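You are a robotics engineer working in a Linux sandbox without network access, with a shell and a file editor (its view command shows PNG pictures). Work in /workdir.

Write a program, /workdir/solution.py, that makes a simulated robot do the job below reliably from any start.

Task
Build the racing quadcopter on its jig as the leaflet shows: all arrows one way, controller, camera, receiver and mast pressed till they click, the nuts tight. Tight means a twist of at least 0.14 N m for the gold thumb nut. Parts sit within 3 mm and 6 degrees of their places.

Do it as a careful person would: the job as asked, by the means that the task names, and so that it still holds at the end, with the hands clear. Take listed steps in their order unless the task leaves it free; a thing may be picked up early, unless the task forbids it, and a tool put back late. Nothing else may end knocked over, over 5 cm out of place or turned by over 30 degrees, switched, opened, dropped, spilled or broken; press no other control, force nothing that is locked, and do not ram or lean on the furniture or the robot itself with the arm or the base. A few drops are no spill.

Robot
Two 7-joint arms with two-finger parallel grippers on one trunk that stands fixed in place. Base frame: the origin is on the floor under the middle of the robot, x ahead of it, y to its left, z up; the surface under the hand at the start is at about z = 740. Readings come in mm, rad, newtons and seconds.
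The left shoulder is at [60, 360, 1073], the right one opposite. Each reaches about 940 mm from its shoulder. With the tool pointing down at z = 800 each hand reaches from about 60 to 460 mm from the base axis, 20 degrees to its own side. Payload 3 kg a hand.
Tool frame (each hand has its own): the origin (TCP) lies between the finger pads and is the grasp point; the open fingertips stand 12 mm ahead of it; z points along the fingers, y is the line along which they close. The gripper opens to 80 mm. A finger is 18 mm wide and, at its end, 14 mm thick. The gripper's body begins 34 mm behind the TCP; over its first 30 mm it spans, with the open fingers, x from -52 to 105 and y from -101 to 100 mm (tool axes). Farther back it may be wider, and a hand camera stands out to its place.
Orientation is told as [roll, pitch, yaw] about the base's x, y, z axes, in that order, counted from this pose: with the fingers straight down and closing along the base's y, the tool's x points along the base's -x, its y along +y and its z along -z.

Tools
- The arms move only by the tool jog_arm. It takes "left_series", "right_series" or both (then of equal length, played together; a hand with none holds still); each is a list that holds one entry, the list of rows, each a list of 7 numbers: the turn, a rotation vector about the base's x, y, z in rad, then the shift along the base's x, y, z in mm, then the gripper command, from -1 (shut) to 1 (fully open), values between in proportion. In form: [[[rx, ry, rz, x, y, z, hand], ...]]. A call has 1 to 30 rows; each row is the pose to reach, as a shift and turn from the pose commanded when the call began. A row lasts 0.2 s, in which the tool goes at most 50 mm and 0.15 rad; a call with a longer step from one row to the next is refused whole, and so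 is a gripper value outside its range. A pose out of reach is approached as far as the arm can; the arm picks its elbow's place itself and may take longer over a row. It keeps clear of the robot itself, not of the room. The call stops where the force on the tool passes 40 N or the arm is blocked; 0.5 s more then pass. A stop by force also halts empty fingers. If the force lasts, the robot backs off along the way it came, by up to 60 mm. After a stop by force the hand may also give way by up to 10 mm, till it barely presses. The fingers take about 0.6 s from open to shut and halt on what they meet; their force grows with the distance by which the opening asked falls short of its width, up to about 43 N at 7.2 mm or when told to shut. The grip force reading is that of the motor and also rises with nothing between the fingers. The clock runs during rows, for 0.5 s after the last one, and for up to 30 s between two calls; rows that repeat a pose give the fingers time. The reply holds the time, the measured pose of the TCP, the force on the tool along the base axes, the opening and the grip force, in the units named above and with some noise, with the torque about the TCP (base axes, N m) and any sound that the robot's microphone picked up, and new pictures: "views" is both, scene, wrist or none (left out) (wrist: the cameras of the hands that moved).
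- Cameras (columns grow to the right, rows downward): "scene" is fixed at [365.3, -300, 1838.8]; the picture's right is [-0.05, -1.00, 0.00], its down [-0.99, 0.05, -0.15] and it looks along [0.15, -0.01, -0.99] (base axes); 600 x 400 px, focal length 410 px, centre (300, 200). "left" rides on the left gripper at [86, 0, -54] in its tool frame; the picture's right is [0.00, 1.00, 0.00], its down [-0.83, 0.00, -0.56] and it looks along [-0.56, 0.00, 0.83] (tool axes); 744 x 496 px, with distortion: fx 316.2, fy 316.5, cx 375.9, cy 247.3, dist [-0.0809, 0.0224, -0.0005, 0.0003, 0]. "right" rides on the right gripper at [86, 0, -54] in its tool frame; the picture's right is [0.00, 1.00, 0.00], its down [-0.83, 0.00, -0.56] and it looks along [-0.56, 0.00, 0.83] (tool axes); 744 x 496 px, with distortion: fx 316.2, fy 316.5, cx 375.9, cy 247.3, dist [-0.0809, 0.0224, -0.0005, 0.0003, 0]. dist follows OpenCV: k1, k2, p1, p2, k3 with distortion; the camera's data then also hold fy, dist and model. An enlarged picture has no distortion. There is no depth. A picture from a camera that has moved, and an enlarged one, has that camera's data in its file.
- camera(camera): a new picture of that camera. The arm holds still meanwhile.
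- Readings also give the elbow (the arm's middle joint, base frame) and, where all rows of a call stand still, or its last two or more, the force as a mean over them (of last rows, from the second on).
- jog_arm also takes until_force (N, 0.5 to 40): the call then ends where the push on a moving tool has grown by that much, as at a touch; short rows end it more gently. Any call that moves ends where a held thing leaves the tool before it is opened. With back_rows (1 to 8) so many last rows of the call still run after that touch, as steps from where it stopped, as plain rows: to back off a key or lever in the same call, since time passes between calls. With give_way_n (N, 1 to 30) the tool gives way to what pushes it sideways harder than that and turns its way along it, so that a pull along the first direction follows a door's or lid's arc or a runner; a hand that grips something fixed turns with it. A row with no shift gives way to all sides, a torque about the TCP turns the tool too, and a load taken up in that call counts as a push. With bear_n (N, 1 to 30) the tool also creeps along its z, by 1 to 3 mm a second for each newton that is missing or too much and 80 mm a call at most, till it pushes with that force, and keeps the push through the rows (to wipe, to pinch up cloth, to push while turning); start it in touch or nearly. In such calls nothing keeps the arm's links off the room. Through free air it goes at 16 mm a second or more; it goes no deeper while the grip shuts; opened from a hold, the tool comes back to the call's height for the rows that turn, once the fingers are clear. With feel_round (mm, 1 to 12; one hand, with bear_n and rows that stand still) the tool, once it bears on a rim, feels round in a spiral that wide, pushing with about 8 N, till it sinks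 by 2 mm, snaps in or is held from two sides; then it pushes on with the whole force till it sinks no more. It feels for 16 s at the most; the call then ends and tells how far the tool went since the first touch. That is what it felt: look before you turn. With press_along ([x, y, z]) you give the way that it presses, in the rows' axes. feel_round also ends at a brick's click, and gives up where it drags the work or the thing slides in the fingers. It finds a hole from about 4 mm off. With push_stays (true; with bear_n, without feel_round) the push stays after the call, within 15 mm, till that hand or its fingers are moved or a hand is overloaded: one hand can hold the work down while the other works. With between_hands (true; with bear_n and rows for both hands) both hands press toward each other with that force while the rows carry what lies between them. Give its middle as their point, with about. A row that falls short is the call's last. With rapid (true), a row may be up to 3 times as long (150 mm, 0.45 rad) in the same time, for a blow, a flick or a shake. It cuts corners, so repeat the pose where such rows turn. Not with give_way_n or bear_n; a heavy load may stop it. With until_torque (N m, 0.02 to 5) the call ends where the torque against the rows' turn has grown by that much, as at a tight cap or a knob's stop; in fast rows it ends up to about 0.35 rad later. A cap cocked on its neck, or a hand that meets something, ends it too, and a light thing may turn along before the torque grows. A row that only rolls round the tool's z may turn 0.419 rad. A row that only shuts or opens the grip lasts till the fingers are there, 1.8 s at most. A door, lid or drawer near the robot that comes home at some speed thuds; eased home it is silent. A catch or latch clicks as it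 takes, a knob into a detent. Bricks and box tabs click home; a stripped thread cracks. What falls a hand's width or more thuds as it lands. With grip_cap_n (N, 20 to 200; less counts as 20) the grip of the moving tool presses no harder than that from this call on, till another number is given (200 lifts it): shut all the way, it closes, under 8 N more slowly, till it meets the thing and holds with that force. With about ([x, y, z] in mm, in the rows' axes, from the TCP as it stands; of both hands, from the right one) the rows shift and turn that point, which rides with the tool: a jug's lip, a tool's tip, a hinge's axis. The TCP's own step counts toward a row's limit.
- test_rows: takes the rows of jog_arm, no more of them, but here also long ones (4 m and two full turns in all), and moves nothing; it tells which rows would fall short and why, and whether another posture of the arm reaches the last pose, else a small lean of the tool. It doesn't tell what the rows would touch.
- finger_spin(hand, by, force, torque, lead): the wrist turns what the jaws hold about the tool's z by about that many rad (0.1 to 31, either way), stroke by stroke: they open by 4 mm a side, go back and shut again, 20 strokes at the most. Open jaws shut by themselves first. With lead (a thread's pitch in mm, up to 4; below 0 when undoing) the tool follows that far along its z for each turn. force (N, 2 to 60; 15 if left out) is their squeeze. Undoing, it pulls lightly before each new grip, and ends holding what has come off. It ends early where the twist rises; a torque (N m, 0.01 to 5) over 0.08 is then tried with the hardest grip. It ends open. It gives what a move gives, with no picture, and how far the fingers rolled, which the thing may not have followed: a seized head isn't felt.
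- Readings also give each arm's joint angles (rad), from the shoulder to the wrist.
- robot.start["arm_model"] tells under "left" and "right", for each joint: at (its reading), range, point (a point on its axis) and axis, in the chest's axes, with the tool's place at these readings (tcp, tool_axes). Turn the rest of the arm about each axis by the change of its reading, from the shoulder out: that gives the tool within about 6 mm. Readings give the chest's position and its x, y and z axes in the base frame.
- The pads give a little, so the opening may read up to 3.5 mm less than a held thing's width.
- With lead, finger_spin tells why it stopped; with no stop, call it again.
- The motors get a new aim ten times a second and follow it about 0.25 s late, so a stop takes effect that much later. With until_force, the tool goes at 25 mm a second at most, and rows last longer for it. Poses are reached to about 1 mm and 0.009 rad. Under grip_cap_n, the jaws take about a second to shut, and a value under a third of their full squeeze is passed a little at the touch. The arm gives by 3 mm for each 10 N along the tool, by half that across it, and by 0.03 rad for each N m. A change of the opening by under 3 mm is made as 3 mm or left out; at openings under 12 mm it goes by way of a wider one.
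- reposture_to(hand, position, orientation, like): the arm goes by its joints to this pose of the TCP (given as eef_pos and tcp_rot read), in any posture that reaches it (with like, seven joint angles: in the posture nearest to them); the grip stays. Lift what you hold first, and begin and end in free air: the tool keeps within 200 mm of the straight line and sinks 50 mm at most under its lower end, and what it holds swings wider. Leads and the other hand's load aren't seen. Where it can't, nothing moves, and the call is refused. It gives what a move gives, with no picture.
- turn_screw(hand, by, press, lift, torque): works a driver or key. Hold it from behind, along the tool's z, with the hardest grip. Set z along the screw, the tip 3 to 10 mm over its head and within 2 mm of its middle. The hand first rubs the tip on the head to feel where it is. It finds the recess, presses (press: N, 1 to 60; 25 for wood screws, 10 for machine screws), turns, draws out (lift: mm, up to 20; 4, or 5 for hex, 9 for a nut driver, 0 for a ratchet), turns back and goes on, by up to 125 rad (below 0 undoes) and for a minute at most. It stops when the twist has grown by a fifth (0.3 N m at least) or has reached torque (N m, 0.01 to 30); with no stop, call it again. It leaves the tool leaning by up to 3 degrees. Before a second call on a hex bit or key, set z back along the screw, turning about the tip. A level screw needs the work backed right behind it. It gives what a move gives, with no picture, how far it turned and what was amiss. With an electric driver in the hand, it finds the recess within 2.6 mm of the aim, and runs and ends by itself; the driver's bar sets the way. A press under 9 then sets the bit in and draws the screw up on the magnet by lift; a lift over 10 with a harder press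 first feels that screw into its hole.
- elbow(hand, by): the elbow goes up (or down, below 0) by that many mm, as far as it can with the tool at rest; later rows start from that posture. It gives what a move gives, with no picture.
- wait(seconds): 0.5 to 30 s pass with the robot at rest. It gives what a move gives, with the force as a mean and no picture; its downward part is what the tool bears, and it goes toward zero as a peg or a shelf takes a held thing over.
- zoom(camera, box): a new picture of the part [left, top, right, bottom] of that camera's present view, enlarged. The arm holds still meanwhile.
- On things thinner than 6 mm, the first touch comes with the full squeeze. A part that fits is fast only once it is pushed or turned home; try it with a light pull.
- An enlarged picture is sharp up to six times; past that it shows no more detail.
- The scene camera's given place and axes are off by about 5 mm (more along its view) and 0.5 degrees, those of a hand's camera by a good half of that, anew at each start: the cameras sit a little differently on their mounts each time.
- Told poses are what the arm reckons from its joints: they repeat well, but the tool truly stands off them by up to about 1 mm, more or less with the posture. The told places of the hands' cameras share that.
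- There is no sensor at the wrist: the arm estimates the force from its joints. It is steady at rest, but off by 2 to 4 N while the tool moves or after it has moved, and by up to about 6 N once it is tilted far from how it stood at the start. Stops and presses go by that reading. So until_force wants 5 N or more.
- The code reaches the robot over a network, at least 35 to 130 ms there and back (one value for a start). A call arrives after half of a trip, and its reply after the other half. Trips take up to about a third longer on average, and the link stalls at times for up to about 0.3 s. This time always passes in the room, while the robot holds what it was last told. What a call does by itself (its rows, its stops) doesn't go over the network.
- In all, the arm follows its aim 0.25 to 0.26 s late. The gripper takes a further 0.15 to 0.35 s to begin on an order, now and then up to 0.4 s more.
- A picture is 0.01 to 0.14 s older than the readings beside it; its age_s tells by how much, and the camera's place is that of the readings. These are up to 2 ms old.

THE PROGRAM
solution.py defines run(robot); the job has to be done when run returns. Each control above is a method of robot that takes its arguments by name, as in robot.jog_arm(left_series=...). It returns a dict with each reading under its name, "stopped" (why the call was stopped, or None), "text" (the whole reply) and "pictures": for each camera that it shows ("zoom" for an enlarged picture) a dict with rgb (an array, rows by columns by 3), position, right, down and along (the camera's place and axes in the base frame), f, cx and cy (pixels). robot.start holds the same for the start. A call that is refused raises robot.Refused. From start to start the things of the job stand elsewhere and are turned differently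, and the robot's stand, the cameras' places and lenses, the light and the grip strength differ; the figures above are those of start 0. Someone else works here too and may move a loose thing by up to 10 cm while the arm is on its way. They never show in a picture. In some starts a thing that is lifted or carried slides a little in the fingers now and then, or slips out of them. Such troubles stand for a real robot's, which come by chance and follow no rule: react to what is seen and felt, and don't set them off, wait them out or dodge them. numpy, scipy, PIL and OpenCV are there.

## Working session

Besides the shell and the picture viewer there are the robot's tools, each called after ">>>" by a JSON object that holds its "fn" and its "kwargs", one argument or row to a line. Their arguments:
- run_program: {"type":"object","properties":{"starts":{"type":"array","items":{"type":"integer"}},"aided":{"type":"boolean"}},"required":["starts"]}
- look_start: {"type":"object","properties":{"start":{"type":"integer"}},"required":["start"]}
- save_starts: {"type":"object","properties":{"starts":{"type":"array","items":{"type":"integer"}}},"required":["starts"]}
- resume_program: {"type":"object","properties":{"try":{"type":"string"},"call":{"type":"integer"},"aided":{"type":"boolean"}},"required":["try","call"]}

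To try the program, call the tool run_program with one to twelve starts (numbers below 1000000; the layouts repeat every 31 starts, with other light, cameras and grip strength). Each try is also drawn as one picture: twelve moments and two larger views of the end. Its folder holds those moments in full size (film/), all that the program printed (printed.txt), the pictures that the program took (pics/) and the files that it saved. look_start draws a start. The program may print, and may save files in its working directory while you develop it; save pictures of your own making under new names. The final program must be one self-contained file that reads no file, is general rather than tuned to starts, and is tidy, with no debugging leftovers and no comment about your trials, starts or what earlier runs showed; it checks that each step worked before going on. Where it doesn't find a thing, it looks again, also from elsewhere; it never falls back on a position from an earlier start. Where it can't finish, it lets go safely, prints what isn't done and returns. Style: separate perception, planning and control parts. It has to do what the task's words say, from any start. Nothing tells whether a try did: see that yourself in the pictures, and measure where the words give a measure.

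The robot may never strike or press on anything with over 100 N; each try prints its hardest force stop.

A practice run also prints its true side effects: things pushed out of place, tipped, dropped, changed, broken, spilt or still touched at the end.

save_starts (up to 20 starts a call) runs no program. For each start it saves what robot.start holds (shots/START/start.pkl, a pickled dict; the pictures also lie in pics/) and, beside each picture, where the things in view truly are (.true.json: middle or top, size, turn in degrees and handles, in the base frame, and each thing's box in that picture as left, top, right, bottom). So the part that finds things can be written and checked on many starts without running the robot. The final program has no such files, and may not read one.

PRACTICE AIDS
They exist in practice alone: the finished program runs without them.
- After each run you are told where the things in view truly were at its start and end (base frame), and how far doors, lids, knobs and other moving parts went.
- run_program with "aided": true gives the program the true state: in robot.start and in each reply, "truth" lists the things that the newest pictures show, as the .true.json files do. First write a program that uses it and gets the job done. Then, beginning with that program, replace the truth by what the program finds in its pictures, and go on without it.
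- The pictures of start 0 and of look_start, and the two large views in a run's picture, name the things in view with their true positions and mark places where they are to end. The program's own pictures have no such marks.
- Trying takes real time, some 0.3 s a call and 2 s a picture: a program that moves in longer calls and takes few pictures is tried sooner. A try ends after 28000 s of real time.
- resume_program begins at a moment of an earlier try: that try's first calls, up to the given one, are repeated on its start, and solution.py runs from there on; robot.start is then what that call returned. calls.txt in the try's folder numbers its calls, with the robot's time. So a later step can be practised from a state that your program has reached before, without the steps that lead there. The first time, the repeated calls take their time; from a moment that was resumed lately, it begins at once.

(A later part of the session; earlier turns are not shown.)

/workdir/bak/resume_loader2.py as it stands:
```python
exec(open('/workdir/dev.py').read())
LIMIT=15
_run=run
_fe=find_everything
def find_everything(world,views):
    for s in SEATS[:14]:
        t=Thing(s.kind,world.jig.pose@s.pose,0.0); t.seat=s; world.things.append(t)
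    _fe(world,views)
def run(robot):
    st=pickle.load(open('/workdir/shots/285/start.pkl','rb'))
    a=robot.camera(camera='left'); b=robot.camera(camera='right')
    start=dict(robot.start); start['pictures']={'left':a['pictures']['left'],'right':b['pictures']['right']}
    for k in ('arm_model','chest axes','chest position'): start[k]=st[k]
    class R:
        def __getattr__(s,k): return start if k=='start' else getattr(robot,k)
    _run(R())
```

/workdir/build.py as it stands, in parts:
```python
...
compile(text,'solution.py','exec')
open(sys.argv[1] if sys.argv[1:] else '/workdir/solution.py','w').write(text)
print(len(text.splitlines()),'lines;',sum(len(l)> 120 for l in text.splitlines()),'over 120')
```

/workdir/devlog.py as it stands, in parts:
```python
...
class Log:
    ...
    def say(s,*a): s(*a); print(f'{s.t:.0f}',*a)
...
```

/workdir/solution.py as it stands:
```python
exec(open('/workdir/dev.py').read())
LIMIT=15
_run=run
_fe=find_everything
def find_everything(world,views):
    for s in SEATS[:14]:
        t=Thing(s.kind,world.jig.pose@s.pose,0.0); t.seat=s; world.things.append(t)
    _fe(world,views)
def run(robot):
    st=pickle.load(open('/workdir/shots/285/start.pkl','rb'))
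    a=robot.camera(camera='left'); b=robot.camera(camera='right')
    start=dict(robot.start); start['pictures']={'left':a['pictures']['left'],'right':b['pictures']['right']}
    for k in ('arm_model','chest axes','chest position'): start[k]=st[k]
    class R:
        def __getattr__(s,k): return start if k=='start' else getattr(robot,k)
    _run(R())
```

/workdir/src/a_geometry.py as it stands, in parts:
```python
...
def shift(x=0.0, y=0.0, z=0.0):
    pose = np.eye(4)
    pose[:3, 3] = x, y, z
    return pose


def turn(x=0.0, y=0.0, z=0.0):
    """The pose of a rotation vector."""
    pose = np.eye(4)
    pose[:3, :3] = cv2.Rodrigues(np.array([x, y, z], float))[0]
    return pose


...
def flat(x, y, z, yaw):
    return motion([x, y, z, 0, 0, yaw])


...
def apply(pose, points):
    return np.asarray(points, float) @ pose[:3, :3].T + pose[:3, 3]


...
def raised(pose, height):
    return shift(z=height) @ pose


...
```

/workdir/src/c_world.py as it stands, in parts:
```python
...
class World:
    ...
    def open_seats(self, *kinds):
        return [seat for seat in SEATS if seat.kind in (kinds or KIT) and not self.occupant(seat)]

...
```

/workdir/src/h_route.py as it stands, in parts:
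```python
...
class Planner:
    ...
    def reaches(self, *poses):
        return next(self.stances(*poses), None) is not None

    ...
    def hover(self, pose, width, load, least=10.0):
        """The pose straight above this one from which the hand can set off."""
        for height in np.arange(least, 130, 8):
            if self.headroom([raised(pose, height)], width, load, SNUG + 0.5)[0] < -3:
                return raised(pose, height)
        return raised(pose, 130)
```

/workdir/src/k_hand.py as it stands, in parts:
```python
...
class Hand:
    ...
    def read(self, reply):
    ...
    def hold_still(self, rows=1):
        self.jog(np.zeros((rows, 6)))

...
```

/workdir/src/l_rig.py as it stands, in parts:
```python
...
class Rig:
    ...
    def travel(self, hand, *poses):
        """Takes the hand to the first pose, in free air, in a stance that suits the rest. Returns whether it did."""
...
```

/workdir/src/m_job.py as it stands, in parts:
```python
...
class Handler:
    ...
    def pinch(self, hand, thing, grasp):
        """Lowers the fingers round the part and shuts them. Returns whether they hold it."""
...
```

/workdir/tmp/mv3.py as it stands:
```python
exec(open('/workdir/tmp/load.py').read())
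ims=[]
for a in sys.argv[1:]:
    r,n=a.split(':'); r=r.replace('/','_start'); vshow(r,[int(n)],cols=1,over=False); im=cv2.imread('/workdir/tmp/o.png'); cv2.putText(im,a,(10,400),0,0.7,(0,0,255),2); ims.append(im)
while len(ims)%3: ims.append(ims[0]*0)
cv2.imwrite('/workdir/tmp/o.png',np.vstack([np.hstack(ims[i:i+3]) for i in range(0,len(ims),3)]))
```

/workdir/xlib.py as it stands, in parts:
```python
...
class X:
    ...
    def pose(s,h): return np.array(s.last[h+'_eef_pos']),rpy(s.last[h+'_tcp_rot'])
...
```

```bash
cd /workdir && grep -n "def find_wooden" -A18 src/*.py | head -30; grep -n "^Fit\|^Entry\|^Find" src/*.py; python3 - <<'EOF'
s=open('/workdir/bak/resume_loader2.py').read()
s=s.replace("def run(robot):","""_fw=find_wooden
def find_wooden(kind,views,*a,**k):
    e=_fw(kind,views,*a,**k)
    if kind=='jig': print('jig',e.pose[:3,3],e.score); e=e._replace(pose=flat(650,-120,740,-np.pi/2),score=1.0)
    return e
def run(robot):""")
open('/workdir/bak/resume_loader2.py','w').write(s); open('/workdir/solution.py','w').write(s)
EOF
```

```text
src/e_detect.py:332:def find_wooden(kind, views, level, centre, known=()):
src/e_detect.py-333-    """A wooden fixture within some 500 mm of the centre: its outline is laid over a plan of where wood shows."""
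src/e_detect.py-334-    shape, pattern, pitch = SHAPES[kind], patterns(kind)[0], 4.0
src/e_detect.py-335-    places = np.stack(np.mgrid[-450:450:pitch, -600:600:pitch], -1) + centre[:2]
src/e_detect.py-336-    total, count = np.zeros((2,) + places.shape[:2], np.float32)
src/e_detect.py-337-    for view in views:
src/e_detect.py-338-        rows, columns, shown = view.cells(np.dstack([places, np.full(places.shape[:2], level + 6)]))
src/e_detect.py-339-        total += shown * colour_maps(view)[pattern.main, rows, columns] / 255
src/e_detect.py-340-        count += shown
src/e_detect.py-341-    plan = (2 * total - count) / np.maximum(count, 1)
src/e_detect.py-342-    for thing in known:
src/e_detect.py-343-        plan[thing.heights(places, 0) > 0] = -0.5
src/e_detect.py-344-    half = int(shape.radius / pitch) + 5
src/e_detect.py-345-    first, _, owner, _ = shape.relief(shift(half * pitch, half * pitch), pitch)
src/e_detect.py-346-    wood, body = np.zeros((2, 2 * half + 1, 2 * half + 1), np.float32)
src/e_detect.py-347-    for layer, cells in ((wood, np.array(shape.colours + [None])[owner] == "wood"), (body, owner >= 0)):
src/e_detect.py-348-        layer[tuple((np.argwhere(cells) + first).T)] = 1
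src/e_detect.py-349-    ring = cv2.dilate(body, np.ones((7, 7), np.uint8)) - wood
src/e_detect.py-350-    stencil, peaks = 0.6 * wood / wood.sum() - 0.4 * ring / ring.sum(), []
src/d_vision.py:5:Fit = namedtuple("Fit", "pose score")
```

>>> {"fn": "resume_program", "kwargs": {
  "try": "048_start285",
  "call": 747,
  "aided": true
}}

```text
start 285: the program ran to its end; ended at 1011 s after 61 calls; force stops 0; side effects: none; picture: runs/051_start285/film.png
truly, at the start (base frame, mm): bottom plate middle [735.0, 103.0, 781.0], turned -94.0 degrees; orange motor arm middle [646.0, -367.0, 757.0], turned -81.0 degrees; orange motor arm middle [436.0, -325.0, 757.0], turned -63.0 degrees; white motor arm middle [516.0, -333.0, 757.0], turned -89.0 degrees; white motor arm middle [707.0, -340.0, 757.0], turned -91.0 degrees; grey deck plate middle [518.0, -128.0, 756.0], turned -134.0 degrees; blue power board middle [902.0, -404.0, 744.0], turned 159.0 degrees; purple standoff middle [678.0, -95.0, 761.0], turned 27.0 degrees; purple standoff middle [804.0, 180.0, 755.0], turned -161.0 degrees; purple standoff middle [872.0, 182.0, 755.0], turned -15.0 degrees; purple standoff middle [405.0, 81.0, 755.0], turned 112.0 degrees; top plate middle [609.0, 114.0, 761.0], turned 50.0 degrees; red flight controller middle [548.0, -484.0, 745.0], turned -12.0 degrees; yellow nose camera middle [758.0, -326.0, 749.0], turned -162.0 degrees; green tail receiver middle [675.0, -505.0, 748.0], turned 20.0 degrees; white compass mast middle [823.0, 270.0, 762.0], turned -22.0 degrees
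truly, at the end (base frame, mm): bottom plate middle [650.0, -122.0, 784.0], turned -90.0 degrees; orange motor arm middle [704.0, -192.0, 778.0], turned -45.0 degrees; orange motor arm middle [596.0, -192.0, 778.0], turned -135.0 degrees; white motor arm middle [597.0, -48.0, 778.0], turned 135.0 degrees; white motor arm middle [705.0, -48.0, 778.0], turned 45.0 degrees; grey deck plate middle [650.0, -123.0, 777.0], turned -90.0 degrees; blue power board middle [650.0, -115.0, 774.0], turned -91.0 degrees; purple standoff middle [672.0, -80.0, 784.0], turned -113.0 degrees; purple standoff middle [628.0, -80.0, 784.0], turned -22.0 degrees; purple standoff middle [628.0, -160.0, 784.0], turned 126.0 degrees; top plate middle [651.0, -122.0, 805.0], turned -90.0 degrees; red flight controller middle [650.0, -120.0, 784.0], turned -91.0 degrees; green tail receiver middle [650.0, -53.0, 777.0], turned -91.0 degrees; white compass mast middle [823.0, 270.0, 762.0], turned -22.0 degrees; gold thumb nut middle [574.0, -305.0, 746.0], turned 62.0 degrees; gold thumb nut middle [765.0, -448.0, 746.0], turned 13.0 degrees
jig [ 649.46 -121.31  740.04] 0.48974594
jig [ 649.57 -120.05  739.85] 0.47510612
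987 way out top plate [0.   0.   0.34]
988 way out top plate [-16.    27.71  15.96]
```

```bash
cd /workdir && tail -22 runs/051_start285/log.txt | cut -c1-220; grep -n -A14 "^ *98[5-9]" runs/051_start285/calls_log.txt | head -24 | cut -c1-230; ls runs/051_start285/*.pkl | tail -6
```

```text
 970.5 found nut [466. 176. 745.] 0.9 0
 970.5 found nut [ 574. -305.  746.] 0.86 0
 970.5 found nut [ 765. -448.  745.] 0.84 0
 970.5 found nut [ 837. -370.  746.] 0.81 0
 970.5 missing Counter() [('jig', array([ 650., -120.,  752.])), ('leaflet', array([ 907., -117.,  873.])), ('leaflet', array([913., 590., 873.])), ('rack', array([640., 106., 747.])), ('peg strip', array([590., 232., 74
   view 11
 979.0   close top plate 0.9 0.32 13.7
 979.0 inspect top plate 0.8 [ 0.25 -0.04 -0.26  0.29 -0.16  0.19]
 980.2 take top plate right direct [-25.   0.   2.] 0.7 [640.36   8.59 761.43] -13 -32 604
 987.1 gripped 57.2 58
 987.1 way out top plate [0.   0.   0.34]
 988.1 way out top plate [-16.    27.71  15.96]
   view 12
 993.0   held top plate 0.94 [ 0.34  0.1   0.08  0.38  0.02 -0.36] 0.94 [ 0.34  0.11  0.08  0.39  0.01 -0.36]
   view 13
 997.1   held top plate 0.96 [ 0.05  0.01 -0.03  0.02  0.02 -0.02] 0.96 [ 0.05  0.01 -0.04  0.02  0.03 -0.02]
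 997.1   build 0.82 [ 0.35 -0.03 -0.2  -0.01  0.04 -0.14]
1002.9   down [ 0.22  0.65 -0.19 -0.11 -0.03  0.12] [-3.5  1.3  4.3]
   view 14
1006.5   build 0.82 [ 0.3   0.08 -0.09  0.    0.04 -0.17]
1006.5   seated? top plate 0.92 [ 0.32  0.38 -0.14 -0.1  -0.03  0.17]
1006.5 SEATED top plate
81: 987.1 gripped 57.2 58
82: 987.1 way out top plate [0.   0.   0.34]
83-   jog right n=1 last=[ 0.    0.    0.    0.    0.    0.34 -1.  ] {'until_force': 8}
84-   -> 988.1 r [639.6   8.3 762.6] F[-2.  1.  3.] w57.2 q[-0.03  1.45]   
85: 988.1 way out top plate [-16.    27.71  15.96]
86-   jog right n=12 last=[  0.     0.     0.   -16.    27.71  15.96  -1.  ] {'until_force': 8}
87-   -> 991.0 r [623.6  36.4 779.3] F[0.5 0.7 0.7] w57.2 q[-0.02  1.48]   
88-   jog right n=3 last=[ 0.  0.  0.  0.  0. 12. -1.] {}
89-   -> 992.2 r [623.5  36.2 790.9] F[ 1.   1.1 -0.1] w57.2 q[-0.02  1.47]   
90-   jog right n=1 last=[ 0.  0.  0.  0.  0. 20. -1.] {}
91-   -> 993.0 r [623.1  35.7 810.5] F[-0.3  3.1  0. ] w57.2 q[-0.02  1.46]   
92-   view 12
93- 993.0   held top plate 0.94 [ 0.34  0.1   0.08  0.38  0.02 -0.36] 0.94 [ 0.34  0.11  0.08  0.39  0.01 -0.36]
94-   jog right n=1 last=[649.52 -95.08 876.13   0.7    0.56  -0.3    1.84   0.22   0.77   1.86] swing
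95-   -> 994.7 r [648.8 -95.3 876.5] F[-1.6  2.3  0.2] w57.2 q[-0.29  1.87]   
96-   jog right n=1 last=[649.52 -95.08 831.13   0.71   0.64  -0.3    1.83   0.27   0.7    1.83] swing
97-   -> 995.6 r [650.5 -95.1 831.3] F[-1.9  1.8  1.1] w57.2 q[-0.3   1.84]   
98-   jog right n=1 last=[ 0.    0.    0.   -0.98  0.02 -4.17 -1.  ] {'until_force': 9}
99-   -> 996.4 r [648.1 -94.8 826.9] F[-1.4  2.   0.7] w57.2 q[-0.29  1.83]   
runs/051_start285/v010.pkl
runs/051_start285/v011.pkl
runs/051_start285/v012.pkl
runs/051_start285/v013.pkl
runs/051_start285/v014.pkl
runs/051_start285/world.pkl
```

```bash
cd /workdir && python3 tmp/mv3.py 051/285:11 051/285:12 051/285:14 2>&1 | tail -3
```

```text
(no output)
```

View /workdir/tmp/o.png

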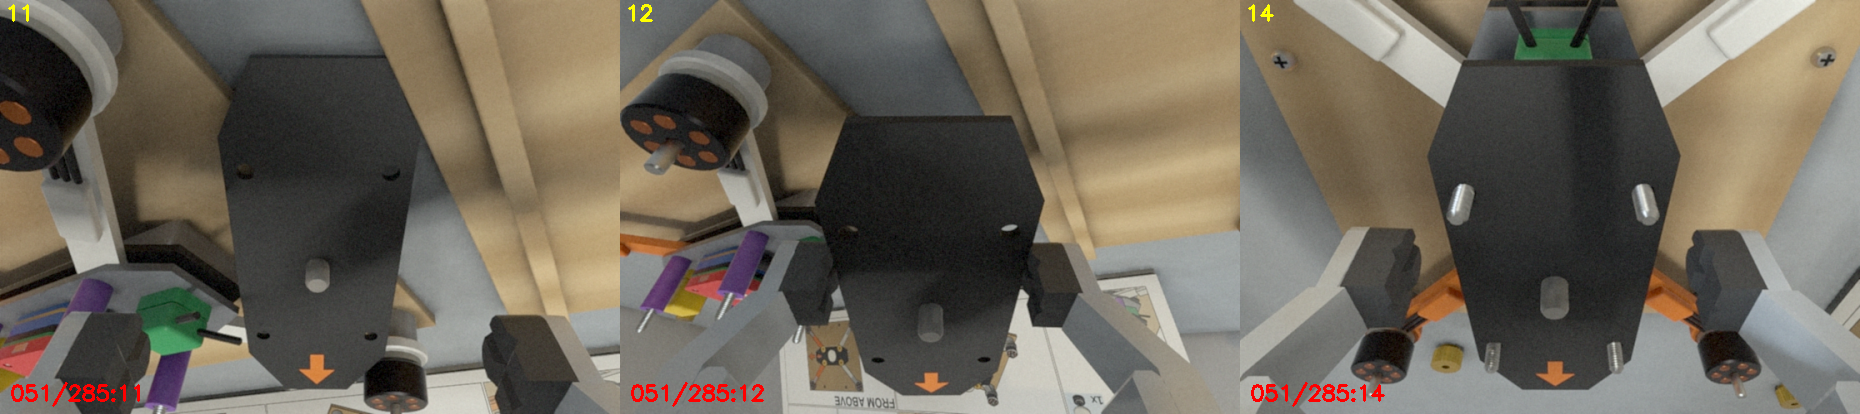

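```bash
cd /workdir && cat >> dev.py <<'EOF'
def inject4(counts,tilt=0.35,spread=105):
    """let the parts for these seats fall so many times round the build, from a moving hand"""
    import os
    rng=np.random.default_rng(int(os.getcwd().split('start')[-1])+1000*int(os.getcwd().split('runs/')[-1][:3])); left=Counter(counts); plain=Handler.fit
    def fit(s,h,seat):
        w=s.world; k=20-len(w.open_seats())
        if left[k]>0:
            left[k]-=1; pl=s.rig.planners[h.side]
            for _ in range(12):
                tool=turn(*rng.uniform(-tilt,tilt,2)*[.7,1],0)@turn(z=rng.uniform(-1,1))@h.pose
                mid=apply(tool@h.load.hold,h.load.thing.shape.middle)
                tool=shift(*(w.jig.middle+[rng.uniform(-spread,.4*spread),rng.uniform(-spread,spread),30]-mid))@tool
                tool=pl.hover(tool,h.width+16,h.load,0)
                tool=raised(tool,max(0,w.level+rng.uniform(85,125)-tool[2,3]))
                if pl.reaches(tool) and s.rig.travel(h,tool):
                    load,h.load=h.load,None; h.opening=min(80,load.pinch.width+14)
                    a=rng.uniform(0,6.28); h.jog([np.r_[8*np.cos(a)*j,8*np.sin(a)*j,j,0,0,0] for j in range(1,6)]); h.hold_still(3)
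                    log.say('inject',load.thing.kind,h.pose[:3,3].round()); raise Dropped
        return plain(s,h,seat)
    Handler.fit=fit
EOF
printf "exec(open('/workdir/dev.py').read())\nLIMIT=15; inject4({5:2,14:2})\n" > solution.py
```

```text
(no output)
```

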